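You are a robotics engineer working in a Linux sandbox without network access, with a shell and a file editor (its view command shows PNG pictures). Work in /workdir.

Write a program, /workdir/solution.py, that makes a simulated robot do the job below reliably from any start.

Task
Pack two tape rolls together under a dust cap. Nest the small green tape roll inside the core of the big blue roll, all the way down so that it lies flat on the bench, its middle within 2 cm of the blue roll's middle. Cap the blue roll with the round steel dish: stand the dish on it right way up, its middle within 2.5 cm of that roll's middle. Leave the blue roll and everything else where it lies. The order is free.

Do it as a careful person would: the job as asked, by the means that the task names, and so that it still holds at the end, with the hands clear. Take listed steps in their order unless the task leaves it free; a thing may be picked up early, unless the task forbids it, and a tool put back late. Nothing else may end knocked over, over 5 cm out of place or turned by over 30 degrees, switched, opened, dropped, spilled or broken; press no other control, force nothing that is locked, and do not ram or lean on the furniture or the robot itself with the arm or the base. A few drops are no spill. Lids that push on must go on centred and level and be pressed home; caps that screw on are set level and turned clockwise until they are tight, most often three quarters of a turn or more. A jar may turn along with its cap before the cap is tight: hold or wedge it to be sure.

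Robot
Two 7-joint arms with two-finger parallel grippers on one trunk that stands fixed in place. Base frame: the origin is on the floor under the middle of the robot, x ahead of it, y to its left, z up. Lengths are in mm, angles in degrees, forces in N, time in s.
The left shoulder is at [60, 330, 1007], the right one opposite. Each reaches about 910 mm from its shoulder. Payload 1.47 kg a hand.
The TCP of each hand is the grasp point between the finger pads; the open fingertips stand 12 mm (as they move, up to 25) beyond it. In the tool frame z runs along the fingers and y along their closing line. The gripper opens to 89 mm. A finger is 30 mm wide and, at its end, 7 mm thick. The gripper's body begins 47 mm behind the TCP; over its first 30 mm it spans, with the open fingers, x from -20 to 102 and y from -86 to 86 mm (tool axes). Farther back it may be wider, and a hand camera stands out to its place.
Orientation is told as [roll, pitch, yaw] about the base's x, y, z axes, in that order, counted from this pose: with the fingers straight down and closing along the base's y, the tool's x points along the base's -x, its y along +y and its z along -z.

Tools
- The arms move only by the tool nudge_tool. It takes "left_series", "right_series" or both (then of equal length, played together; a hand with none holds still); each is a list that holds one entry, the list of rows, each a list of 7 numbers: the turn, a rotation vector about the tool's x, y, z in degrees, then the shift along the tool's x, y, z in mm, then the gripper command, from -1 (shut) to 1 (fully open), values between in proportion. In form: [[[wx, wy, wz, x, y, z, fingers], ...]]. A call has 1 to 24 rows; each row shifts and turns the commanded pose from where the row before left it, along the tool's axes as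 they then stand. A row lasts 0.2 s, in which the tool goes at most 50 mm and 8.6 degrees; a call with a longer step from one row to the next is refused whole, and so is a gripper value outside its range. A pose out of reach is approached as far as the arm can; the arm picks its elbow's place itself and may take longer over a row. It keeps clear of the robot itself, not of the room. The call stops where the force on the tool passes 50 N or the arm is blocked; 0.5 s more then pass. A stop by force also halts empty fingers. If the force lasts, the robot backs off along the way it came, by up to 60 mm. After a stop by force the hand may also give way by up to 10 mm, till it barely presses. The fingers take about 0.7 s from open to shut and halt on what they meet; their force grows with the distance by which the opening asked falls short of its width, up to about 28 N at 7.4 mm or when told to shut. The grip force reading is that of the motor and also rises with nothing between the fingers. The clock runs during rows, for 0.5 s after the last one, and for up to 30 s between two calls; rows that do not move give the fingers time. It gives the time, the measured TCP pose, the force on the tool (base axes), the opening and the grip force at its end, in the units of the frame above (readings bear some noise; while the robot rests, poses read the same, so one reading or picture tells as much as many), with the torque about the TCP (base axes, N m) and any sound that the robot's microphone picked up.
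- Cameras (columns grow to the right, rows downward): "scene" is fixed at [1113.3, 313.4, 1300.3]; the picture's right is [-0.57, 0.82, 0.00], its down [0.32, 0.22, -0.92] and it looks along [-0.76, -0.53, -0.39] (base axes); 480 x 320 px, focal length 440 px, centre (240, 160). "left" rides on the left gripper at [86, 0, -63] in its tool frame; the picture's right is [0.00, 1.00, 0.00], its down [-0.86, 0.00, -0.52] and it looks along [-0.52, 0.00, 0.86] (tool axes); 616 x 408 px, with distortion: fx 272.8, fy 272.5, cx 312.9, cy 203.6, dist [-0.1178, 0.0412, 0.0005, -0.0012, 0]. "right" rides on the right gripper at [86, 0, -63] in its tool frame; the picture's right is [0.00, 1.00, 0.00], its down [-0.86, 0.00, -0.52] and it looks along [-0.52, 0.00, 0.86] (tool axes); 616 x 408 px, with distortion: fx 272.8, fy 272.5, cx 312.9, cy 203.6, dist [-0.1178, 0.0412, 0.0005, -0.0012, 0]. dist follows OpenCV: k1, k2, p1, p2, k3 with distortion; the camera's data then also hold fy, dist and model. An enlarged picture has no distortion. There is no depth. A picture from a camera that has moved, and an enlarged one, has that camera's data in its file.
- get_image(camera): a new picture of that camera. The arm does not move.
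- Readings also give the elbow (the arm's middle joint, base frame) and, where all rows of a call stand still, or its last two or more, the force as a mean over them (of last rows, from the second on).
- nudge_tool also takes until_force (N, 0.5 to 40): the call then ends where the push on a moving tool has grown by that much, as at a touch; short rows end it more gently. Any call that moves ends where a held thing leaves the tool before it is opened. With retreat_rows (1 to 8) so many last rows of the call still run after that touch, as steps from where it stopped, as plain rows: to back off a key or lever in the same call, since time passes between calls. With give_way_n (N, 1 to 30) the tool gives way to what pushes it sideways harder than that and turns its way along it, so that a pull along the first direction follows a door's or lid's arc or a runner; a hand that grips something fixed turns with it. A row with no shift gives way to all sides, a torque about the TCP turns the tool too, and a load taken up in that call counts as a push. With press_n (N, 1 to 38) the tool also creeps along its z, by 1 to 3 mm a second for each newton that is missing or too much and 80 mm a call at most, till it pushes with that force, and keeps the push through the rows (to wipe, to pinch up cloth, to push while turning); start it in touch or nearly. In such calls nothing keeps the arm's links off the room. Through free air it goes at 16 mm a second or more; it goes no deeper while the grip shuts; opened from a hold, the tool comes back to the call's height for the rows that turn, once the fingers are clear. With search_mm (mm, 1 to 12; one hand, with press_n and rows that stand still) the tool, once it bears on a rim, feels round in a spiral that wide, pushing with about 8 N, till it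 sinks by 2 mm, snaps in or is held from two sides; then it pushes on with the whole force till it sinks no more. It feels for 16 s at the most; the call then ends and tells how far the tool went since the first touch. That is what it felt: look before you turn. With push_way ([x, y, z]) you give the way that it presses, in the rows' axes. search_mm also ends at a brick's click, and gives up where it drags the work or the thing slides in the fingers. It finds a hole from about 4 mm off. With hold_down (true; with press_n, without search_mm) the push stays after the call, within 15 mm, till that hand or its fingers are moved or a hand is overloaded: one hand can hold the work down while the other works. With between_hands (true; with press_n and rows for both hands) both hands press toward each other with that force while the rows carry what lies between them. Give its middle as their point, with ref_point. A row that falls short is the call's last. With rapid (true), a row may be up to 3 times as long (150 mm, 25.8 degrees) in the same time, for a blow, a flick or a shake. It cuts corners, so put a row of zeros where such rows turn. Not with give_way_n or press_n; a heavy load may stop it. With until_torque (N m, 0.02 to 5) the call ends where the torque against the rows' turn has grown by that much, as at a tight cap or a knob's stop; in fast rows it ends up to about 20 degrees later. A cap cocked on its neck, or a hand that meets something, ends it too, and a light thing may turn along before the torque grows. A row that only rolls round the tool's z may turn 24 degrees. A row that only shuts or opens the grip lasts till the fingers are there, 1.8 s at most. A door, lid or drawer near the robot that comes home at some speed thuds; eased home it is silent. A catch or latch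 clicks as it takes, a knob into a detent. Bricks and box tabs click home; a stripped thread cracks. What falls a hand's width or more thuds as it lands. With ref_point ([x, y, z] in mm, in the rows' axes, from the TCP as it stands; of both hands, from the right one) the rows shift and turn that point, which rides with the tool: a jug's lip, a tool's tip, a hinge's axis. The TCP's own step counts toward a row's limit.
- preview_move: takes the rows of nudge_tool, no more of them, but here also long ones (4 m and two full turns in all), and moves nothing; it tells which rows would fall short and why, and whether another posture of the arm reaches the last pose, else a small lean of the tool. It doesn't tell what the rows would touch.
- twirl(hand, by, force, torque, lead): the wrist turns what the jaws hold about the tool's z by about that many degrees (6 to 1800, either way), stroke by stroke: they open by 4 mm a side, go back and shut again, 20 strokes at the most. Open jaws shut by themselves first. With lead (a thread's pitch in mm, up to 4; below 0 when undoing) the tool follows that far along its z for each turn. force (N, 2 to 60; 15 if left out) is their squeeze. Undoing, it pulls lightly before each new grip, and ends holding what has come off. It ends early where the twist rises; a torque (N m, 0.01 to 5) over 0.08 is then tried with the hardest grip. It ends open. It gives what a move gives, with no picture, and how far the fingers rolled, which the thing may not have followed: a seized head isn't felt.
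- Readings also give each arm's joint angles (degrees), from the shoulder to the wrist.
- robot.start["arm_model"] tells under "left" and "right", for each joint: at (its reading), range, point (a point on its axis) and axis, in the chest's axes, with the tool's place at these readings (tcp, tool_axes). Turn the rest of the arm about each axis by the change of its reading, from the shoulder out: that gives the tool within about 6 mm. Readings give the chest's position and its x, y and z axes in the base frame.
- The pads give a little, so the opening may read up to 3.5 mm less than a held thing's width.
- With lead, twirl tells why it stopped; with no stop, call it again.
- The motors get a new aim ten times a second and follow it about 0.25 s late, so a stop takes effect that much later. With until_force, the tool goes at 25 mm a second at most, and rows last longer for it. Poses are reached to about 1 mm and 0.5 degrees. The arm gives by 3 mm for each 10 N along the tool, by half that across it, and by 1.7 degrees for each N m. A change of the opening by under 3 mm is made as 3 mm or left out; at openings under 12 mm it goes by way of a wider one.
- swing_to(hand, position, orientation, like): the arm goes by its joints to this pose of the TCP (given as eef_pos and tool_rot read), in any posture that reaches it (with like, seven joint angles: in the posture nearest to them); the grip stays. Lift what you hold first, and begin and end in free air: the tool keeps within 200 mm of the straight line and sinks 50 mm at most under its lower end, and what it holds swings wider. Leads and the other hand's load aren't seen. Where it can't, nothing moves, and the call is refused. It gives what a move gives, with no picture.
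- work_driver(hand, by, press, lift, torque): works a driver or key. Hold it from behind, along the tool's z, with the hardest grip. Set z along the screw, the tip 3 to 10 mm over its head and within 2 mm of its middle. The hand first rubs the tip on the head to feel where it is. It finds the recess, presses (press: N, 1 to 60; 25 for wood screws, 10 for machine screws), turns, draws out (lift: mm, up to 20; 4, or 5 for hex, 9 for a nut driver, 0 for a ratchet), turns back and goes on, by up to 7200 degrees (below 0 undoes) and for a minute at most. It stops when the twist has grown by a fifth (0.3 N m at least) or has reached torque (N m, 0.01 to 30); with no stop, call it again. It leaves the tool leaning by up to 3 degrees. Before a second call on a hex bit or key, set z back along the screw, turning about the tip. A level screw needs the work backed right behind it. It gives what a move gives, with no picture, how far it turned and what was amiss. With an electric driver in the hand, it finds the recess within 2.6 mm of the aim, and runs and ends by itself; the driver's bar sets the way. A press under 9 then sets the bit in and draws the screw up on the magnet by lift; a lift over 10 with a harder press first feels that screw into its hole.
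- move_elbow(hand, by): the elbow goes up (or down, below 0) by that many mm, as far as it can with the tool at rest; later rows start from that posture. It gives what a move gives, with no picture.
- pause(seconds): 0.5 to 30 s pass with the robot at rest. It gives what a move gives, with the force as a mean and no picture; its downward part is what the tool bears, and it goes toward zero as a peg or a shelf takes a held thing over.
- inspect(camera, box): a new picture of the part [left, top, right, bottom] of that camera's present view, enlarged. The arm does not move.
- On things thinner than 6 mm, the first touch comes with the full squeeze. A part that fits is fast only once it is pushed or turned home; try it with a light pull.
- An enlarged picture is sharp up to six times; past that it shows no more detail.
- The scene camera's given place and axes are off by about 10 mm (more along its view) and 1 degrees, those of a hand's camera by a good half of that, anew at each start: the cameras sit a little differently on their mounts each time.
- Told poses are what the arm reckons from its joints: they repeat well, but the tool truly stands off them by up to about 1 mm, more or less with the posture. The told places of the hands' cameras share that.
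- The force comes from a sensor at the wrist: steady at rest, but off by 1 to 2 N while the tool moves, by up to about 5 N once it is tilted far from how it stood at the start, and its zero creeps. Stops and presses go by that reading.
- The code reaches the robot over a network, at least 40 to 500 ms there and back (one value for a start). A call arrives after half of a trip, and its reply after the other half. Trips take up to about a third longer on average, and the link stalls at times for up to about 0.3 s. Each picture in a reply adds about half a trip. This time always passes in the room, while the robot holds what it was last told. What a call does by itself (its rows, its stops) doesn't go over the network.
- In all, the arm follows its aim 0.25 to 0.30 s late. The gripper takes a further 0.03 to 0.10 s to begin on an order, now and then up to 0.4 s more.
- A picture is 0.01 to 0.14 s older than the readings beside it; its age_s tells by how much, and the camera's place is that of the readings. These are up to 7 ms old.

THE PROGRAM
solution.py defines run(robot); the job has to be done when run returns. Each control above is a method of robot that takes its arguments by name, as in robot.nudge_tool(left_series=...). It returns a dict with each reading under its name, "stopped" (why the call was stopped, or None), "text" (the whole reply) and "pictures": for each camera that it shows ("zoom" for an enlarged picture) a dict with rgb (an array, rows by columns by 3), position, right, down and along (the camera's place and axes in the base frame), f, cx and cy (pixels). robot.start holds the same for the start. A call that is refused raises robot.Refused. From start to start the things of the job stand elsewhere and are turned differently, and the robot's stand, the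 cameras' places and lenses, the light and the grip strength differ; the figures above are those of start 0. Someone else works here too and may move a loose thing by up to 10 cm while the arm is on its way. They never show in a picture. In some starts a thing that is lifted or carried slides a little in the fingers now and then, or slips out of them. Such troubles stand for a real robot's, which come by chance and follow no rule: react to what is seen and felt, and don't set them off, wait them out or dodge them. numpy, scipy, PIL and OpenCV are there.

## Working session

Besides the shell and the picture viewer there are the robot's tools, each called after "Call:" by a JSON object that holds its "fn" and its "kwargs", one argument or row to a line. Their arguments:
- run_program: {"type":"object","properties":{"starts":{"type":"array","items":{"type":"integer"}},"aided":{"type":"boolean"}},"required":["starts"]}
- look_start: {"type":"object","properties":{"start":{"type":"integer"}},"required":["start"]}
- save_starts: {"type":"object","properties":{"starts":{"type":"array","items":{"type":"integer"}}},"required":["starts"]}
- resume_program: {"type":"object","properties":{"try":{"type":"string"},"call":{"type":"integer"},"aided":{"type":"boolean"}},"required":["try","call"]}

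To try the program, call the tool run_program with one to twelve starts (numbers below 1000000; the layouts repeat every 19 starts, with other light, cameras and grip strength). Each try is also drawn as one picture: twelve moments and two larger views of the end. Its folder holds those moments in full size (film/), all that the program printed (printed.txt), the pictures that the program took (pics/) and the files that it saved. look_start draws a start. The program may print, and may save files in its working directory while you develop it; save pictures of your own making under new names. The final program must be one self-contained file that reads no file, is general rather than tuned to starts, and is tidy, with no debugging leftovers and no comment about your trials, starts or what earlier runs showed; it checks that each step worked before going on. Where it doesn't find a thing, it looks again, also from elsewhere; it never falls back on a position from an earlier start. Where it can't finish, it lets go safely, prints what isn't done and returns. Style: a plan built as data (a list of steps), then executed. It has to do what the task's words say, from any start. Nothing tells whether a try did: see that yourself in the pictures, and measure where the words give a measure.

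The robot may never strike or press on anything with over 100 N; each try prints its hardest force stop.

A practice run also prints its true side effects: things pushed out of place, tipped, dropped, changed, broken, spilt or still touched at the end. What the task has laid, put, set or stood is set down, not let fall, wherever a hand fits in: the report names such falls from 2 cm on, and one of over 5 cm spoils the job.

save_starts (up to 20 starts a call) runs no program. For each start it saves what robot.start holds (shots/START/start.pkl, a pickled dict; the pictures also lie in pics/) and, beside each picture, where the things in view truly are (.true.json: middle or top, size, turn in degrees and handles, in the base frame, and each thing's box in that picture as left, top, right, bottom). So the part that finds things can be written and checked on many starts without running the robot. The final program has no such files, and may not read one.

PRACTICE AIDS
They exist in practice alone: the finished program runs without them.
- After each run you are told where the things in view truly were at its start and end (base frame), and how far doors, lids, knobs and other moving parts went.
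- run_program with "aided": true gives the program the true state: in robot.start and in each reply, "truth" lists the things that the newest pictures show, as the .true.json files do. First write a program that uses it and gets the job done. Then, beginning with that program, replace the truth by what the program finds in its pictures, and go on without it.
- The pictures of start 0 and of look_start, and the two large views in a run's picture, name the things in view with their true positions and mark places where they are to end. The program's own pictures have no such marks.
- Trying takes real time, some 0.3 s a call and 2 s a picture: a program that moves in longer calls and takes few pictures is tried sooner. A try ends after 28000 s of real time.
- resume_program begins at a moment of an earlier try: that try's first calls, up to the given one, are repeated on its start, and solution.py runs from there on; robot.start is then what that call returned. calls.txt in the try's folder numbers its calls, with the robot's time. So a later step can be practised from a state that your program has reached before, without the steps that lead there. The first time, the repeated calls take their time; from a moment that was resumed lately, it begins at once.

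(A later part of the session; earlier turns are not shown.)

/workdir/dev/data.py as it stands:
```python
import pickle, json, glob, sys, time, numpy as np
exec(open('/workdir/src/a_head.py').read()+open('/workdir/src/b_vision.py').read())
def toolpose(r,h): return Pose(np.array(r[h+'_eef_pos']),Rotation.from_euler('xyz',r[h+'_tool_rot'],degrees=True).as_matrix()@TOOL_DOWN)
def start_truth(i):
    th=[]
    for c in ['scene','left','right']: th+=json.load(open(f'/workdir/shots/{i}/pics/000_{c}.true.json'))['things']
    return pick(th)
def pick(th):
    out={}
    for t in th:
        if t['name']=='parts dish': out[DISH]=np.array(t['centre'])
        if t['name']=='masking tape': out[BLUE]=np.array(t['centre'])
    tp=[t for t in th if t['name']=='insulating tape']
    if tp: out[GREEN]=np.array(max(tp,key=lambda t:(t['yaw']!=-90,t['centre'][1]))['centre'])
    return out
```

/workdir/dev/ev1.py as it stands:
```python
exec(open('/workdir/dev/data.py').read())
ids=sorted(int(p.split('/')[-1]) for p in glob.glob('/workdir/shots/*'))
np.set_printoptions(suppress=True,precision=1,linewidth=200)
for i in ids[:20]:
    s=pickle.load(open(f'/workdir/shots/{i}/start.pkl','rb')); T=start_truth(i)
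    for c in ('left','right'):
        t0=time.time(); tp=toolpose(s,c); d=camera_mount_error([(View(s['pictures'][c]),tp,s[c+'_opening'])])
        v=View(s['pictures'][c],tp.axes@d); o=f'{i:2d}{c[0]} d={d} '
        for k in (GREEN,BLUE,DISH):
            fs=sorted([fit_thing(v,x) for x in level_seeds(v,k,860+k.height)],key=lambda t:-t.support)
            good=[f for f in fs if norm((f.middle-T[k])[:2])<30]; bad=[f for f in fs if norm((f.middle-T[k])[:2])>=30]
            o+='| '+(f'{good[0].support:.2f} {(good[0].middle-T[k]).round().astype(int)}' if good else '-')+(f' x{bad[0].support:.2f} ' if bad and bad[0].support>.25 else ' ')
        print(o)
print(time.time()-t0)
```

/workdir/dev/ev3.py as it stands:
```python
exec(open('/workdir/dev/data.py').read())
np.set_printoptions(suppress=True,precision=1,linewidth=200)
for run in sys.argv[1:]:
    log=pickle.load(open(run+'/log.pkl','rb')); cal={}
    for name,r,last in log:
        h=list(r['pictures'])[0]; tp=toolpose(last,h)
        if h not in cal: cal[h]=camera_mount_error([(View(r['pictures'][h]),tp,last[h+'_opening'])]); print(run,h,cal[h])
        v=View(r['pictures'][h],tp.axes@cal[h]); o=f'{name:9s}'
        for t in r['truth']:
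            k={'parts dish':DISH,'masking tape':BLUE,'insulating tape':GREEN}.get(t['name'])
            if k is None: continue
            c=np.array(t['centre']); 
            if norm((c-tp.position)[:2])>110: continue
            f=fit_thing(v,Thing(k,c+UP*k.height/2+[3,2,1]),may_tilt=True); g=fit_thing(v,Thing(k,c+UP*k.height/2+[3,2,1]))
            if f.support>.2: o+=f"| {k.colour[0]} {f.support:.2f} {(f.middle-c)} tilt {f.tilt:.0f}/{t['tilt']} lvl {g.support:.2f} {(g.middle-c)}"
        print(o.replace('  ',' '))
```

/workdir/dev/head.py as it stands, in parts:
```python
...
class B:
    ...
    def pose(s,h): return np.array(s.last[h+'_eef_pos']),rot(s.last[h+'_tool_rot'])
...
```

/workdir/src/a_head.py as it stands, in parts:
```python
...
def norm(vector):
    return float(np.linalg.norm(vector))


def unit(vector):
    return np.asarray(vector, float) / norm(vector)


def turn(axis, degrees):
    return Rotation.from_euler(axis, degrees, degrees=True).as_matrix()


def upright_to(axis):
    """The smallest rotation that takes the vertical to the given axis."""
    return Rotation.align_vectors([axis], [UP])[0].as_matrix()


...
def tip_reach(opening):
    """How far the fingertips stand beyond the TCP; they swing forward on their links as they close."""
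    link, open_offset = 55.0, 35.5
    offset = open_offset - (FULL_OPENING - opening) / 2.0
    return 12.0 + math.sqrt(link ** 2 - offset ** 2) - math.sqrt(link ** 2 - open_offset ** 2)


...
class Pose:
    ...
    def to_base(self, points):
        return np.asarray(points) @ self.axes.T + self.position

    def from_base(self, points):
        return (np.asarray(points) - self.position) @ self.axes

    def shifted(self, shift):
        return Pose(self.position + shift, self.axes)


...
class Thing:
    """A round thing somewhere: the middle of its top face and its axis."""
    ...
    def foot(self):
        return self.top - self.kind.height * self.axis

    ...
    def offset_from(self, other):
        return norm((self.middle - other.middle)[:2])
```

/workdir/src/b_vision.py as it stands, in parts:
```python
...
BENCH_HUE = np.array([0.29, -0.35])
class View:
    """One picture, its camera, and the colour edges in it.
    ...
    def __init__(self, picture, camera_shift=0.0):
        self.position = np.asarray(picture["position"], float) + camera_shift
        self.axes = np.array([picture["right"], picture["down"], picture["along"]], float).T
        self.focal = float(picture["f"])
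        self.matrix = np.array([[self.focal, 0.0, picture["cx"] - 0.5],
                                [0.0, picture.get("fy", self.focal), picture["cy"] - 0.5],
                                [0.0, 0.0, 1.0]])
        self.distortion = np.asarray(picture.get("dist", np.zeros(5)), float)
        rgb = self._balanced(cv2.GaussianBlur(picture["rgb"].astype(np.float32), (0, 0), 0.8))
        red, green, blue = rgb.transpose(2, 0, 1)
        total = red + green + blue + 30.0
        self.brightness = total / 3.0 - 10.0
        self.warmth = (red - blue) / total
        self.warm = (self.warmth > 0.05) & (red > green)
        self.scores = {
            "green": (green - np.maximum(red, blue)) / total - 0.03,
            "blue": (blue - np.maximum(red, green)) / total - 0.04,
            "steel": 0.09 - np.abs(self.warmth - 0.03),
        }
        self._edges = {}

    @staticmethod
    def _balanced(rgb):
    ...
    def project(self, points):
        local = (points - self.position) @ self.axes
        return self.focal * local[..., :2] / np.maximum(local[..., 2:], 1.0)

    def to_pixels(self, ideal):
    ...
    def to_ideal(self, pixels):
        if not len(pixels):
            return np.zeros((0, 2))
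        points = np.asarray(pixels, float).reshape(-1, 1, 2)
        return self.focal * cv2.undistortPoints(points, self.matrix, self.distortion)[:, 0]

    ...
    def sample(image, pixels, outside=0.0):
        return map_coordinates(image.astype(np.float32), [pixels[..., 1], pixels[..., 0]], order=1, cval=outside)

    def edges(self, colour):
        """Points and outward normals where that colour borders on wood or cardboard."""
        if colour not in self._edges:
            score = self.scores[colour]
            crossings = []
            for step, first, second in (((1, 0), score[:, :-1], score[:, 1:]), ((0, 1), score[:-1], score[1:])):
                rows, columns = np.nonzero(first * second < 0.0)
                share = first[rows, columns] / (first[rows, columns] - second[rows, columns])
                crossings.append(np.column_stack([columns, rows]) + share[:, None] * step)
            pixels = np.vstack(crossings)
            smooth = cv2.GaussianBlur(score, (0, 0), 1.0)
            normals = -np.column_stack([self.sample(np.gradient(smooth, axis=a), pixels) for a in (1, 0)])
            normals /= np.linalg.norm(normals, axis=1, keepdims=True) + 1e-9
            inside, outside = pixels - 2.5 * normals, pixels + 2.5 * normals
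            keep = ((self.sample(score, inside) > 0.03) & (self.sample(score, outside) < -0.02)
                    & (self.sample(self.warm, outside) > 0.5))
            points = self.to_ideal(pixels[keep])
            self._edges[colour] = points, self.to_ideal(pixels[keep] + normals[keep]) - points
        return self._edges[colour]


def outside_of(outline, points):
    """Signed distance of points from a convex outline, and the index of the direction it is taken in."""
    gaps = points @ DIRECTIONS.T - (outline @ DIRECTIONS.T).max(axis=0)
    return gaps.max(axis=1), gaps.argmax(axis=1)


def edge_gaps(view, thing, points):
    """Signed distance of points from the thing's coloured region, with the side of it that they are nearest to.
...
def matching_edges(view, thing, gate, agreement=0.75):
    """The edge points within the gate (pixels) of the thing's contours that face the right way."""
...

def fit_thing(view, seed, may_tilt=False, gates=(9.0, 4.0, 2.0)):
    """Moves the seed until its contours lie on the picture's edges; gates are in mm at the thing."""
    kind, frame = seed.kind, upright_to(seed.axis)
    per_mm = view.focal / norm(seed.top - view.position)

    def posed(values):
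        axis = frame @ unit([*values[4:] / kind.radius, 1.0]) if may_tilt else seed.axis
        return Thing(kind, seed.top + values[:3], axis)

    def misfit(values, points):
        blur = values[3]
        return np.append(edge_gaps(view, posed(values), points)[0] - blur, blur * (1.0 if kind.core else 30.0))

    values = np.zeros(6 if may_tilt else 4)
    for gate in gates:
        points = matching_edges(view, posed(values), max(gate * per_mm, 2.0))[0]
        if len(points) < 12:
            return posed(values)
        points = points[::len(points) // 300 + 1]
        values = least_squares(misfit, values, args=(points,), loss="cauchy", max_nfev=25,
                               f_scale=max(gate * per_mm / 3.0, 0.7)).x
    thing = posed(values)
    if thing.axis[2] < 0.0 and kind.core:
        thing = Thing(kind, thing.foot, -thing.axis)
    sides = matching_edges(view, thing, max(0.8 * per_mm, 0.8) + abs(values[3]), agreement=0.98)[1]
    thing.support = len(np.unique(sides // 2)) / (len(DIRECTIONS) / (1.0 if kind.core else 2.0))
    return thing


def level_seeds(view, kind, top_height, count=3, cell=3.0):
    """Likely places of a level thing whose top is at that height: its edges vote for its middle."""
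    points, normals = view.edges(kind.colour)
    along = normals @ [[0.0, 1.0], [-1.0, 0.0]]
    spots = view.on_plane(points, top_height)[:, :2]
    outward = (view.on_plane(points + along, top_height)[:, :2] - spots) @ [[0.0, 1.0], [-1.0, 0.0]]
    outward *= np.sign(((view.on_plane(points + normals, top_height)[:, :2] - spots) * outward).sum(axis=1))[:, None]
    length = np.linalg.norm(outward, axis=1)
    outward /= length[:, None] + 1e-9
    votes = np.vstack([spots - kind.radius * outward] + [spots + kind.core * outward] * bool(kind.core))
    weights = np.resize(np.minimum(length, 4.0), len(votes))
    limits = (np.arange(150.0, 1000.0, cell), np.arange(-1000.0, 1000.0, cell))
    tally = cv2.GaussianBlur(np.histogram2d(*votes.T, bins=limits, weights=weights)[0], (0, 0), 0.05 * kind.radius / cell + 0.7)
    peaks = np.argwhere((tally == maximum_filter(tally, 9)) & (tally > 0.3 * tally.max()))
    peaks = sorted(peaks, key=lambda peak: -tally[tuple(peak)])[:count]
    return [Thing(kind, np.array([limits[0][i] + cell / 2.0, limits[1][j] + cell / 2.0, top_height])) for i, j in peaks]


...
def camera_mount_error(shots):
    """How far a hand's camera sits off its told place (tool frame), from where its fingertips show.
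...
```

View /tmp/a.png

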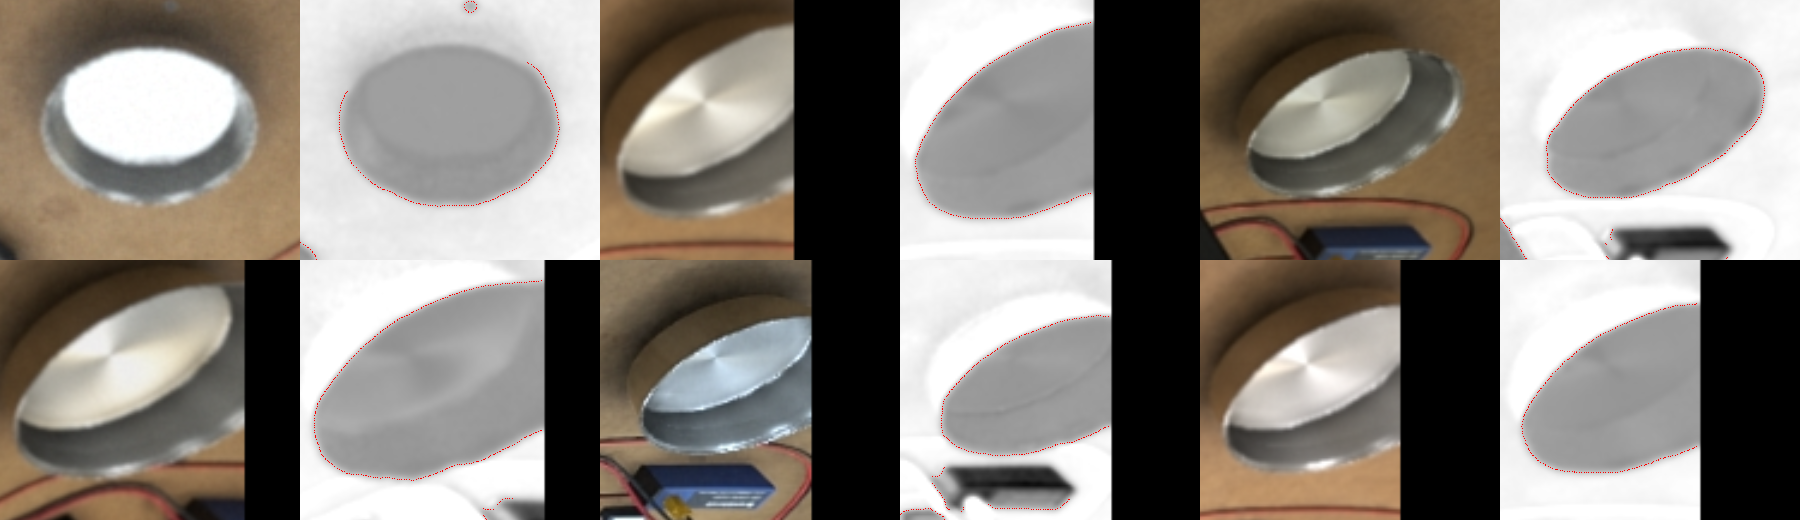

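```bash
cd /workdir; python3 - <<'E'
s=open('src/b_vision.py').read()
old=s[s.index("    def edges(self, colour):"):s.index("def outside_of")]
new='''    def edges(self, colour):
        """Points and outward normals where that colour borders on wood or cardboard."""
        if colour not in self._edges:
            score = self.scores[colour]
            down, across = np.gradient(cv2.GaussianBlur(score, (0, 0), 0.8))
            steepness = np.hypot(across, down)
            rise_down, rise_across = np.gradient(steepness)
            crest = rise_across * across + rise_down * down
            crossings = []
            for step, first, second in (((1, 0), crest[:, :-1], crest[:, 1:]), ((0, 1), crest[:-1], crest[1:])):
                rows, columns = np.nonzero((first * second < 0.0) & (steepness[:len(first), :first.shape[1]] > 0.008))
                share = first[rows, columns] / (first[rows, columns] - second[rows, columns])
                crossings.append(np.column_stack([columns, rows]) + share[:, None] * step)
            pixels = np.vstack(crossings)
            normals = -np.column_stack([self.sample(across, pixels), self.sample(down, pixels)])
            normals /= np.linalg.norm(normals, axis=1, keepdims=True) + 1e-9
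            inside, outside = (self.sample(score, pixels + reach * normals) for reach in (-2.5, 2.5))
            keep = ((inside > 0.02) & (outside < 0.0) & (inside - outside > 0.04)
                    & (self.sample(self.warm, pixels + 2.5 * normals) > 0.5))
            points = self.to_ideal(pixels[keep])
            self._edges[colour] = points, self.to_ideal(pixels[keep] + normals[keep]) - points
        return self._edges[colour]


'''
s=s.replace(old,new)
s=s.replace('"steel": 0.09 - np.abs(self.warmth - 0.03),','"steel": 0.085 - np.abs(self.warmth - 0.025),')
s=s.replace('''        blur = values[3]
        return np.append(edge_gaps(view, posed(values), points)[0] - blur, blur * (1.0 if kind.core else 30.0))
''','''        return np.append(edge_gaps(view, posed(values), points)[0] - bleed(values), values[3])
''')
s=s.replace('''    def misfit(values, points):''','''    def bleed(values):
        """By how many pixels the blur has spread the colour; only a roll, with its two contours, tells."""
        return 1.5 * math.tanh(values[3]) if kind.core else 0.0

    def misfit(values, points):''')
s=s.replace("+ abs(values[3]), agreement","+ abs(bleed(values)), agreement")
open('src/b_vision.py','w').write(s)
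E
python3 dev/ev1.py | sed -e 's/d=\[[^]]*\]//' | tr -s ' ' | paste - -;  python3 dev/ev3.py runs/003_start1 runs/003_start4 | sed 's/lvl[^|]*//g' | tr -s ' '
```

```text
 0l | 0.99 [ 6 -2 3] | 0.93 [ 5 -1 5] | 0.97 [-7 -1 9] 	 0r | 1.00 [ 4 -2 -4] | 1.00 [ 8 -2 -7] | 0.81 [-2 -6 -1] 
 1l | 0.97 [ 4 -4 -3] | 1.00 [ 2 0 -1] | 1.00 [ 0 -2 1] 	 1r | 0.92 [ 7 0 -4] | 1.00 [ 2 0 -1] | 0.50 [ -9 -14 8] x0.31 
 2l | 0.97 [-1 -1 -6] | 0.57 [ 4 -7 -8] | 0.83 [-1 -2 4] 	 2r | 1.00 [ 4 1 -3] | 0.96 [ 7 2 -4] | 0.50 [ -8 -10 7] 
 3l | - | 0.97 [ 1 0 -3] | 1.00 [-3 0 1] 	 3r | 0.92 [11 1 -7] | 1.00 [1 1 0] | 0.53 [-4 -8 5] 
 4l | - | 1.00 [ 3 3 -5] | 0.92 [-3 1 4] 	 4r | 1.00 [3 2 0] | 1.00 [2 2 3] | - 
 5l | 0.99 [ 4 -3 -5] | 1.00 [ 5 0 -5] | 1.00 [-5 0 0] 	 5r | 0.90 [ 6 8 -5] | 0.42 [ 3 8 -1] | - 
 6l | 0.93 [ 4 -6 0] | 0.94 [ 2 -4 1] | 0.78 [-3 -6 3] 	 6r | 0.43 [-2 7 -5] | - | - 
 7l | 1.00 [ 0 -2 -8] | 0.83 [ 3 -1 -7] | 0.92 [-4 -1 3] 	 7r | 1.00 [ 0 -1 -2] | 0.99 [ 4 2 -7] | 0.50 [ -9 -12 4] x0.28 
 8l | 0.97 [ 2 -6 -1] | 1.00 [ 0 -1 1] | 1.00 [-1 -2 3] 	 8r | 0.90 [11 -1 -3] | 1.00 [6 0 2] | 0.47 [ -6 -14 14] 
 9l | 0.86 [ 8 0 -3] | 1.00 [ 3 1 -1] | 0.78 [-5 3 4] 	 9r | - x0.39 | - | - 
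10l | 0.99 [ 5 -3 -5] | 0.92 [1 0 0] | 1.00 [-2 0 2] 	10r | 0.99 [ 2 -1 -5] | 0.94 [ 1 -1 -3] | 1.00 [ 0 -5 -3] 
11l | 0.99 [ 1 0 -2] | 0.90 [ 5 -1 -4] | 0.86 [-3 2 2] 	11r | 1.00 [-1 -2 -4] | 0.24 [ 10 3 -14] | 0.67 [-2 -2 -5] 
12l | 0.99 [-2 0 -3] | 0.90 [-1 1 -2] | 0.86 [ 2 -2 3] 	12r | 1.00 [0 0 1] | 1.00 [-1 0 0] | - x0.31 
13l | 0.96 [ 5 -5 -8] | 0.90 [ 3 -2 -5] | 0.50 [-7 -3 4] x0.28 	13r | 0.99 [ 2 1 -2] | 1.00 [ 0 2 -1] | 0.47 [-16 -13 8] x0.31 
14l | 0.83 [ 11 -12 -15] | 1.00 [ 0 1 -4] | 1.00 [-5 0 3] 	14r | - | - | - 
15l | 1.00 [ 2 0 -11] | 0.58 [ 3 1 -8] | 0.92 [-4 1 1] 	15r | 0.99 [1 1 0] | 0.93 [ 4 2 -2] | 0.42 [-8 -9 8] 
16l | 1.00 [ 4 1 -6] | 0.68 [ 8 -2 -8] | 0.89 [-2 0 4] 	16r | 1.00 [ 2 0 -3] | 1.00 [ 5 -1 -5] | 0.42 [ -7 -15 11] x0.28 
17l | 0.97 [ 6 -3 -7] | 0.56 [ 7 -3 -8] | 0.47 [-16 -3 7] 	17r | 0.85 [ 9 6 -6] | 0.58 [ 14 13 -10] | - 
18l | 0.83 [ 3 -9 -5] | 1.00 [ 4 -3 -7] | 1.00 [-5 -3 0] 	18r | - | - | - 
19l | 1.00 [-5 1 1] | 1.00 [-4 -3 0] | 1.00 [-2 -2 2] 	19r | 1.00 [ 2 -1 -3] | 1.00 [ 8 -1 -8] | 0.69 [ -6 -10 3] x0.28 
0.2503185272216797	
runs/003_start1 right [ 0.8 -1.2 8.5]
hover | g 0.94 [ 0.1 -0.5 -2.8] tilt 1/0 
near | g 0.94 [ 0.5 0.6 -2.5] tilt 2/0 
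down | g 0.96 [ 0.4 0.9 -2.4] tilt 1/0 
gripped | g 0.82 [ 0.5 0.7 -3.5] tilt 2/0 
lifted | g 0.82 [ 0.6 0.5 -2.7] tilt 2/0 
carried | g 0.83 [-0.3 0.7 -3.1] tilt 1/0 | b 0.68 [ 0.3 0.1 -2.2] tilt 1/0 
aligned | g 0.81 [-0.2 0. -2.5] tilt 0/0 | b 0.65 [ 0.4 0.3 -2.3] tilt 1/0 
lowered | g 0.71 [ 1.9 0.7 -4.9] tilt 1/0 | b 0.71 [-0.3 0.1 -2.4] tilt 0/0 
nested | g 0.82 [-1.3 0.7 0.9] tilt 2/0 | b 1.00 [-0.3 0. -2.1] tilt 0/0 
runs/003_start1 left [0. 2.2 4.8]
dhover 
dnear | s 0.92 [ 0.5 0.5 -2.6] tilt 1/0 
dgripped | s 0.58 [ 0.3 0.7 -3. ] tilt 2/2 
dlifted | s 0.22 [ 1.9 -14.7 10.4] tilt 9/16 
dcarried | s 0.61 [ 0.5 -0.2 -3. ] tilt 10/10 
dlowered | s 0.64 [ 0.4 -1.1 -2.5] tilt 9/9 
capped | s 0.92 [ 1.1 -0.7 -2.3] tilt 10/10 
runs/003_start4 right [6.2 7.5 2. ]
hover | g 0.99 [ 1.8 0.4 -0.5] tilt 2/0 
near | g 1.00 [ 2.5 -0.8 -0.5] tilt 1/0 
down | g 0.96 [ 1.6 -0.7 -0.7] tilt 1/0 
gripped | g 0.81 [ 1.7 -0.7 -1.7] tilt 1/0 
lifted | g 0.85 [ 2. -0.5 -1.3] tilt 1/1 
carried | g 0.86 [ 1.2 -0.5 -1.1] tilt 1/1 | b 0.69 [ 2. 0.1 -0.3] tilt 1/0 
aligned | g 0.83 [ 1.1 0.3 -1.2] tilt 1/1 | b 0.68 [ 2. 0.1 -0.7] tilt 1/0 
lowered | g 0.68 [ 3. -0.2 -2.1] tilt 1/0 | b 0.69 [ 2.3 -0.3 -0.4] tilt 1/0 
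nested | g 0.76 [1.9 0.6 0.8] tilt 3/0 | b 1.00 [2.3 0.1 0. ] tilt 1/0 
runs/003_start4 left [-2.5 -4.2 -7.5]
dhover | s 0.94 [-1.4 1. -2.2] tilt 0/0 
dnear | s 0.94 [-1. 1.8 -2.4] tilt 0/0 
dgripped | s 0.81 [-0.9 2.4 -3. ] tilt 2/2 
dlifted | s 0.72 [-0.7 2.6 -3.2] tilt 13/13 
dcarried | g 0.38 [ 2.6 1.6 -1.4] tilt 6/0 | s 0.50 [-7.3 3. 1.1] tilt 9/10 | b 0.51 [ 2.2 1.3 -3.1] tilt 1/0 
dlowered | g 0.39 [ 2.6 1.4 -1.8] tilt 5/0 | s 0.47 [-4.5 2.2 0.6] tilt 9/10 | b 0.53 [ 1.3 1.1 -3. ] tilt 1/0 
capped | g 0.78 [ 1.1 1. -2.1] tilt 1/0 | b 0.67 [ 1.4 1.5 -2.7] tilt 1/0 
```

```bash
cd /workdir; python3 - <<'E'
s=open('src/b_vision.py').read()
old=s[s.index("def fit_thing("):s.index("def level_seeds")]
new='''SLIDE, LEVEL, FREE = 2, 4, 6


def fit_thing(view, seed, freedom=LEVEL):
    """Moves the seed until its contours lie on the picture's edges.

    SLIDE keeps its height and tilt, LEVEL only its tilt, FREE neither.
    The result's support is the share of its contours that the picture bears out.
    """
    kind, frame = seed.kind, upright_to(seed.axis)
    per_mm = view.focal / norm(seed.top - view.position)

    def unpack(values):
        """The thing, and by how many pixels blur has spread its colour (only a roll's two contours tell)."""
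        values = np.pad(values, (0, FREE - freedom))
        axis = frame @ unit([*values[4:] / kind.radius, 1.0])
        return Thing(kind, seed.top + values[:3], axis), 1.5 * math.tanh(values[3]) * bool(kind.core)

    def misfit(values, points):
        thing, spread = unpack(values)
        return np.append(edge_gaps(view, thing, points)[0] - spread, values[3:4])

    values = np.zeros(freedom)
    for gate in (9.0 * per_mm, 4.0 * per_mm, 2.0 * per_mm):
        points = matching_edges(view, unpack(values)[0], max(gate, 2.0))[0]
        if len(points) < 12:
            return unpack(values)[0]
        values = least_squares(misfit, values, args=(points[::len(points) // 250 + 1],), loss="cauchy",
                               f_scale=max(gate / 3.0, 0.7), max_nfev=20, xtol=1e-3, ftol=1e-4).x
    thing, spread = unpack(values)
    if kind.core and thing.axis[2] < 0.0:
        thing = Thing(kind, thing.foot, -thing.axis)
    sides = matching_edges(view, thing, max(0.8 * per_mm, 0.8) + abs(spread), agreement=0.98)[1]
    thing.support = len(np.unique(sides // 2)) / (len(DIRECTIONS) / (1.0 if kind.core else 2.0))
    return thing


def tilted_seeds(thing, tilts):
    """The thing tipped about its middle by each of the tilts, in six directions."""
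    frame = upright_to(thing.axis)
    axes = [frame @ turn("z", heading) @ turn("x", tilt) @ UP for tilt in tilts for heading in range(0, 360, 60)]
    return [Thing(thing.kind, thing.middle + thing.kind.height / 2.0 * axis, axis) for axis in axes]


'''
s=s.replace(old,new)
s=s.replace('''        self._edges = {}

''','''        logs = np.log(rgb + 4.0)
        self.wood = np.abs(logs[..., [0, 2]] - logs[..., [1]] - BENCH_HUE).max(axis=2) < 0.17
        self._edges = {}

''')
open('src/b_vision.py','w').write(s)
E
cat > src/c_rig.py <<'E'


# ---------------------------------------------------------------- arms

class StepFailed(Exception):
    """A step did not have the result that it should."""


class Arm:
    """An arm's kinematics, to tell ahead of a move what it reaches and in which posture."""

    def __init__(self, start, hand):
        model = start["arm_model"][hand]
        chest = Pose(np.array(start["chest position"]), np.array(start["chest axes"]).T)
        self.side = 1.0 if hand == "left" else -1.0
        self.reference = np.array(model["at"])
        self.limits = np.array(model["range"])
        self.pivots = chest.to_base(model["point"])
        self.axes = np.array([unit(chest.axes @ axis) for axis in model["axis"]])
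        self.tool = Pose(chest.to_base(model["tcp"]), chest.axes @ np.array(model["tool_axes"]).T)
        self.shoulder = self.pivots[0]

    def _forward(self, joints):
        turns = Rotation.from_rotvec(self.axes * np.radians(joints - self.reference)[:, None]).as_matrix()
        link, pivots, axes = Pose(np.zeros(3), np.eye(3)), [], []
        for pivot, axis, joint_turn in zip(self.pivots, self.axes, turns):
            pivots.append(link.to_base(pivot))
            axes.append(link.axes @ axis)
            link = Pose(link.to_base(pivot - joint_turn @ pivot), link.axes @ joint_turn)
        return Pose(link.to_base(self.tool.position), link.axes @ self.tool.axes), np.array(pivots), np.array(axes)

    def bearing(self, point):
        return math.degrees(math.atan2(point[1] - self.shoulder[1], point[0] - self.shoulder[0]))

    def posture(self, pose):
        """Elbow-up joint angles for the pose and a cost for how awkward they are; None if out of easy reach."""
        inward = -self.side * self.bearing(pose.position)
        wrist_turn = self.side * math.degrees(math.atan2(-pose.axes[0, 1], pose.axes[1, 1]))
        joints = np.array([inward, 20.0, 0.0, 90.0, 0.0, 70.0, (inward + wrist_turn) % 360.0 - 180.0])
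        used, lever = [0, 1, 3, 4, 5, 6], 200.0
        for _ in range(25):
            reached, pivots, axes = self._forward(joints)
            error = np.append(pose.position - reached.position,
                              lever * Rotation.from_matrix(pose.axes @ reached.axes.T).as_rotvec())
            if norm(error) < 0.5:
                break
            jacobian = np.hstack([np.cross(axes, reached.position - pivots), lever * axes]).T[:, used]
            change = np.linalg.solve(jacobian.T @ jacobian + 25.0 * np.eye(6), jacobian.T @ error)
            joints[used] += np.clip(np.degrees(change), -20.0, 20.0)
        else:
            return None
        stretch = norm(pivots[5] - self.shoulder)
        margin = np.minimum(joints - self.limits[:, 0], self.limits[:, 1] - joints).min()
        if not 210.0 < stretch < 636.0 or margin < 10.0:
            return None
        return joints, max(stretch - 610.0, 0.0) / 8.0 + max(300.0 - stretch, 0.0) / 15.0

    def within_reach(self, pose):
        """The pose, drawn back toward the shoulder as far as needed."""
        back = unit((self.shoulder - pose.position) * (1.0, 1.0, 0.0))
        for distance in [*range(0, 400, 20), -40, -80]:
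            if self.posture(pose.shifted(distance * back)):
                return pose.shifted(distance * back)
        raise StepFailed("no posture reaches the place")


def rows_between(start, goal, fingers, shares):
    """Rows for nudge_tool that lead straight from start to goal; shares tell how far along each one ends."""
    whole_turn = Rotation.from_matrix(start.axes.T @ goal.axes).as_rotvec()
    rows = []
    for before, after in zip([0.0, *shares], shares):
        axes = start.axes @ Rotation.from_rotvec(whole_turn * before).as_matrix()
        shift = axes.T @ (goal.position - start.position) * (after - before)
        rows.append([*np.degrees(whole_turn * (after - before)).tolist(), *shift.tolist(), fingers])
    return rows


def pose_gap(first, second):
    """Distance and angle between two poses."""
    return (norm(first.position - second.position),
            math.degrees(Rotation.from_matrix(first.axes.T @ second.axes).magnitude()))


class Rig:
    """The robot's controls, in terms of poses."""

    MAX_ROWS = 24

    def __init__(self, robot):
        self.robot = robot
        self.state = robot.start
        self.arms = {hand: Arm(robot.start, hand) for hand in HANDS}
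        self.asked_opening = {hand: self.opening(hand) for hand in HANDS}
        self.mount_error = {hand: np.zeros(3) for hand in HANDS}
        self.calibration_shots = {hand: [] for hand in HANDS}

    def tool(self, hand):
        axes = Rotation.from_euler("xyz", self.state[f"{hand}_tool_rot"], degrees=True).as_matrix() @ TOOL_DOWN
        return Pose(np.array(self.state[f"{hand}_eef_pos"], float), axes)

    def opening(self, hand):
        return self.state[f"{hand}_opening"]

    def _call(self, control, **arguments):
        try:
            return getattr(self.robot, control)(**arguments)
        except self.robot.Refused as refusal:
            raise StepFailed(f"{control} was refused: {refusal}") from refusal

    def _finger_command(self, hand):
        return float(np.clip(2.0 * self.asked_opening[hand] / FULL_OPENING - 1.0, -1.0, 1.0))

    def _play(self, hand, rows, **options):
        for first in range(0, len(rows), self.MAX_ROWS):
            self.state = self._call("nudge_tool", **{f"{hand}_series": [rows[first:first + self.MAX_ROWS]]}, **options)
            if self.state["stopped"]:
                break
        return self.state["stopped"]

    def move(self, hand, goal, speed=220.0, opening=None):
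        """A straight move with a soft start and end."""
        if opening is not None:
            self.asked_opening[hand] = opening
        for _ in range(2):
            distance, angle = pose_gap(self.tool(hand), goal)
            count = max(math.ceil(1.5 * max(distance / (0.2 * speed), angle / 8.0)), 2)
            time = np.linspace(0.0, 1.0, count + 1)[1:]
            stopped = self._play(hand, rows_between(self.tool(hand), goal, self._finger_command(hand),
                                                    time * time * (3.0 - 2.0 * time)))
            if stopped:
                raise StepFailed(f"the move was stopped: {stopped}")
            distance, angle = pose_gap(self.tool(hand), goal)
            if distance < 2.5 and angle < 1.5:
                return
        if distance > 8.0 or angle > 4.0:
            raise StepFailed(f"the {hand} hand fell short by {distance:.0f} mm and {angle:.0f} degrees")

    def feel(self, hand, shift, force=3.5):
        """Shifts the hand slowly until it meets something; tells whether it did."""
        count = math.ceil(norm(shift) / 4.0)
        tool = self.tool(hand)
        rows = rows_between(tool, tool.shifted(shift), self._finger_command(hand), np.linspace(0.0, 1.0, count + 1)[1:])
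        return bool(self._play(hand, rows, until_force=force))

    def set_fingers(self, hand, opening):
        self.asked_opening[hand] = opening
        self._play(hand, [[0.0] * 6 + [self._finger_command(hand)]] * 2)

    def swing(self, hand, goal):
        """A long move through free air that ends in the elbow-up posture."""
        goal = self.arms[hand].within_reach(goal)
        joints = self.arms[hand].posture(goal)[0]
        if np.abs(joints - self.state[f"{hand}_joint angles"]).max() < 3.0:
            return
        orientation = Rotation.from_matrix(goal.axes @ TOOL_DOWN).as_euler("xyz", degrees=True)
        try:
            self.state = self._call("swing_to", hand=hand, position=goal.position.tolist(),
                                    orientation=orientation.tolist(), like=joints.tolist())
        except StepFailed:
            self.move(hand, goal)
        if self.state["stopped"] or pose_gap(self.tool(hand), goal)[0] > 15.0:
            raise StepFailed(f"the {hand} hand did not get through: {self.state['stopped']}")

    def can_follow(self, hand, poses):
        """Asks the robot whether the hand gets through these poses, in straight moves."""
        rows = [row for start, goal in zip([self.tool(hand), *poses], poses)
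                for row in rows_between(start, goal, self._finger_command(hand), [1.0 / 3.0, 2.0 / 3.0, 1.0])]
        return "would fall short" not in self._call("preview_move", **{f"{hand}_series": [rows]})["text"]

    def pause(self):
        self.state = self._call("pause", seconds=0.5)

    def view_of(self, hand, picture, calibrate=False):
        """The view of a hand's picture; the first few with free fingertips also calibrate its camera."""
        tool, shots = self.tool(hand), self.calibration_shots[hand]
        if calibrate and len(shots) < 3:
            shots.append((View(picture), tool, self.opening(hand)))
            self.mount_error[hand] = camera_mount_error(shots)
        return View(picture, tool.axes @ self.mount_error[hand])

    def look(self, camera, calibrate=False):
        picture = self._call("get_image", camera=camera)["pictures"][camera]
        return self.view_of(camera, picture, calibrate) if camera in HANDS else View(picture)
E
cat > src/d_world.py <<'E'


# ---------------------------------------------------------------- what is known of the bench

class World:
    """The bench's height and the latest sighting of each thing."""

    def __init__(self):
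        self.bench = None
        self.bench_touched = False
        self.things = {}
        self.overviews = []

    @property
    def blue_top(self):
        return self.bench + BLUE.height

    def take_overview(self, views, kinds):
        """Looks for the things in views from afar and returns those that it did not find."""
        self.overviews += views
        if self.bench is None:
            self._find_bench(views)
        if self.bench is None:
            return list(kinds)
        missing = []
        for kind in kinds:
            found = [(thing, view) for view in views if (thing := self.find(view, kind, close=False))]
            if found:
                self.things[kind] = max(found, key=lambda pair: pair[0].support
                                        - norm(pair[0].top - pair[1].position) / 1500.0)[0]
            else:
                missing.append(kind)
        return missing

    def _find_bench(self, views):
        """A roll's size in a picture tells its distance, and so the height of the bench under it."""
        for kind in (BLUE, GREEN):
            for view in views:
                heights = view.position[2] - np.geomspace(200.0, 600.0, 8)
                fits = [fit_thing(view, seed) for height in heights for seed in level_seeds(view, kind, height, 1)]
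                best = max(fits, key=lambda thing: thing.support, default=None)
                if best and best.support > 0.8:
                    self.bench = best.foot[2]
                    return

    def find(self, view, kind, close=True):
        """The thing as it lies in this view, or None. Only close views tell how it is tilted."""
        floors = (self.bench,) if kind is BLUE else (self.bench, self.blue_top)
        seeds = [self.things[kind]] if kind in self.things else []
        seeds += [seed for floor in floors for seed in level_seeds(view, kind, floor + kind.height, 2)]
        freedom = FREE if close and kind is not BLUE else LEVEL
        best = self._best_fit(view, seeds, freedom)
        if freedom == FREE and (best is None or best.support < 0.7):
            best = self._best_fit(view, [best] * bool(best) + [tilted for seed in seeds[:2] + seeds[-2:-1]
                                                               for tilted in tilted_seeds(seed, (18.0, 40.0))], FREE)
        if best is None or best.support < (0.45 if kind.core else 0.5):
            return None
        return self._seated(view, best, floors)

    def _best_fit(self, view, seeds, freedom):
        best = None
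        for seed in seeds:
            thing = fit_thing(view, seed, freedom)
            if -20.0 < thing.foot[2] - self.bench < 60.0 and (best is None or thing.support > best.support):
                best = thing
                if best.support > 0.85:
                    break
        return best

    def _seated(self, view, thing, floors):
        """Sets a level thing on the surface that it lies on, moving it along the line of sight."""
        floor = min(floors, key=lambda height: abs(height - thing.foot[2]))
        sight = thing.top - view.position
        if thing.tilt > 5.0 or abs(floor - thing.foot[2]) > 4.0 + 0.035 * norm(sight):
            return thing
        top = thing.top + sight * (floor + thing.kind.height - thing.top[2]) / sight[2]
        return Thing(thing.kind, top, support=thing.support)

    def find_blue_under(self, view):
        """The blue roll where little more than its side may show, from under the dish; or None."""
        known = self.things[BLUE]
        seeds = [known] + level_seeds(view, BLUE, known.top[2])
        seeds += [Thing(BLUE, seed.top + BLUE.height * UP) for seed in level_seeds(view, BLUE, known.foot[2])]
        best = max((fit_thing(view, seed, SLIDE) for seed in seeds), key=lambda thing: thing.support)
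        return best if best.support > 0.12 else None

    def set_bench(self, height):
        for thing in self.things.values():
            thing.top = thing.top + (height - self.bench) * UP
        self.bench = height

    def lies_flat(self, thing, floor):
        return thing.tilt < 7.0 and abs(thing.foot[2] - floor) < 7.0

    def nested(self):
        green, blue = self.things.get(GREEN), self.things.get(BLUE)
        return bool(green and blue) and self.lies_flat(green, self.bench) and green.offset_from(blue) < 15.0

    def capped(self):
        dish, blue = self.things.get(DISH), self.things.get(BLUE)
        return bool(dish and blue) and self.lies_flat(dish, self.blue_top) and dish.offset_from(blue) < 15.0

    def cluttered(self, spots, views, own=None):
        """The share of these spots on the bench that no view shows as bare wood (or as the roll that is meant)."""
        points = np.column_stack([spots[:, :2], np.full(len(spots), self.bench)])
        bare = np.zeros(len(points), bool)
        for view in views:
            ideal = view.project(points)
            free = view.wood | (view.scores[own.colour] > -0.02) if own and own.core else view.wood
            bare |= (view.sample(free, view.to_pixels(ideal)) > 0.5) & (np.abs(ideal).max(axis=1) < 1.5 * view.focal)
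        return 1.0 - bare.mean()

    def clearance(self, points, ignore):
        """How far the points keep from the bench and from the things, but for the one to ignore."""
        least = points[:, 2].min() - self.bench
        for kind, thing in self.things.items():
            if kind is not ignore:
                local = Pose(thing.foot, upright_to(thing.axis)).from_base(points)
                least = min(least, np.maximum(np.hypot(local[:, 0], local[:, 1]) - kind.radius,
                                              local[:, 2] - kind.height).min())
        return least


# ---------------------------------------------------------------- grips

# The fingers do not fit into the blue core beside the green roll, so they take
# that roll by its upper edge only and lower it until they stand on the blue roll.
GREEN_GRIP_DEPTH = 9.0
# The dish is pinched by its wall, the fingers leaning as the wall does; so it hangs level.
DISH_WALL_LEAN = 20.0
DISH_GRIP_RADIUS = 61.5
DISH_GRIP_HEIGHT = 13.0

APPROACH_OPENING = {GREEN: 80.0, DISH: 28.0}
RELEASE_OPENING = {GREEN: 72.0, DISH: 24.0}
HELD_OPENING = {GREEN: (56.0, 66.0), DISH: (1.5, 14.0)}
CARRY_HEIGHT = {GREEN: 37.0, DISH: 44.0}


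def frame_of(thing):
    return Pose(thing.foot, upright_to(thing.axis))


def tool_on(frame, grip):
    return Pose(frame.to_base(grip.position), frame.axes @ grip.axes)


def spun(grip, heading):
    """The same grip, taken from another side of the round thing."""
    return tool_on(Pose(np.zeros(3), turn("z", heading)), grip)


def grips_for(kind):
    """The ways to hold a thing, each as (cost, the tool's pose in the thing's frame), best first."""
    if kind is GREEN:
        grips = []
        for pitch in (0.0, -5.0, 5.0, -10.0, 10.0, -15.0, 15.0):
            axes = turn("y", pitch) @ TOOL_DOWN
            tips = GREEN.height - GREEN_GRIP_DEPTH + FINGER_HALF_WIDTH * math.sin(math.radians(abs(pitch)))
            grips.append((abs(pitch) / 2.0, Pose(tips * UP - tip_reach(2.0 * GREEN.radius) * axes[:, 2], axes)))
        return grips
    grips = []
    for side in (1.0, -1.0):
        axes = turn("x", -side * DISH_WALL_LEAN) @ TOOL_DOWN
        tips = np.array([0.0, side * DISH_GRIP_RADIUS, DISH_GRIP_HEIGHT])
        grips.append((0.0, Pose(tips - tip_reach(6.0) * axes[:, 2], axes)))
    return grips


def fingertips(opening):
    """Points on the ends of both fingers (tool frame)."""
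    return np.array([(x, side * (opening / 2.0 + y), tip_reach(opening)) for side in (1.0, -1.0)
                     for y in (0.0, FINGER_THICKNESS) for x in (-FINGER_HALF_WIDTH, 0.0, FINGER_HALF_WIDTH)])


def hand_body(opening):
    """Points on the parts of the hand behind its fingertips that could meet something first (tool frame)."""
    knuckles = [(x, side * (opening / 2.0 + y), tip_reach(opening) - back) for side in (1.0, -1.0)
                for y, back in ((12.0, 17.0), (28.0, 42.0)) for x in (-FINGER_HALF_WIDTH, FINGER_HALF_WIDTH)]
    housing = [(x, side * y, -47.0) for side in (1.0, -1.0)
               for x, y in ((-20.0, opening / 2.0 + 42.0), (20.0, opening / 2.0 + 42.0), (60.0, 25.0), (102.0, 25.0))]
    return np.array(knuckles + housing)


@dataclass
class Grasp:
    """A way to bring a thing somewhere: the grip in its frame, and the same grip as it is to stand at the goal."""
    cost: float
    pick: Pose
    place: Pose


def choose_grasp(arm, world, thing, goal, views=(), barred=()):
    """The cheapest grasp with which that arm takes the thing and sets its foot down at the goal; or None."""
    kind, opening = thing.kind, APPROACH_OPENING[thing.kind]

    def rated(frame, grip, rise):
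        tool = tool_on(frame, grip)
        if world.clearance(tool.to_base(hand_body(opening)), kind) < 6.0:
            return None
        postures = []
        for height in (rise, 0.0):
            postures.append(arm.posture(tool.shifted(height * UP)))
            if postures[-1] is None:
                return None
        wrist = postures[-1][0][6]
        away_from_robot = max(-tool.axes[0, 2] * -1.0 * (kind is DISH) * -1.0, 0.0)
        return max(cost for _, cost in postures) + abs(wrist + 120.0) / 90.0 + 30.0 * away_from_robot, wrist

    best = None
    for grip_cost, grip in grips_for(kind):
        if best and best.cost <= grip_cost:
            break
        picks, places = [], []
        for heading in range(0, 360, 15):
            turned = spun(grip, heading)
            tool = tool_on(frame_of(thing), turned)
            tips = tool.to_base(fingertips(opening))
            room = world.clearance(tips, kind)
            if room > 1.5 and all(pose_gap(tool, other)[0] > 25.0 or pose_gap(tool, other)[1] > 25.0 for other in barred):
                if rating := rated(frame_of(thing), turned, CARRY_HEIGHT[kind]):
                    around = tool.to_base(np.vstack([fingertips(opening + 2.0), fingertips(min(opening + 14.0, FULL_OPENING))]))
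                    outside = np.hypot(*(around - thing.middle)[:, :2].T) > (kind.core and kind.radius or 70.0)
                    clutter = world.cluttered(around[outside], views, kind) if views and outside.any() else 0.0
                    picks.append((rating[0] + 8.0 * clutter, rating[1], turned))
            if rating := rated(Pose(goal, np.eye(3)), turned, world.bench + CARRY_HEIGHT[kind] - goal[2]):
                places.append((*rating, turned))
        for (pick_cost, pick_wrist, pick), (place_cost, place_wrist, place) in itertools.product(picks, places):
            cost = grip_cost + pick_cost + place_cost + abs(pick_wrist - place_wrist) / 60.0
            if abs(pick_wrist - place_wrist) < 100.0 and (best is None or cost < best.cost):
                best = Grasp(cost, pick, place)
    return best
E
```

```text
(no output)
```

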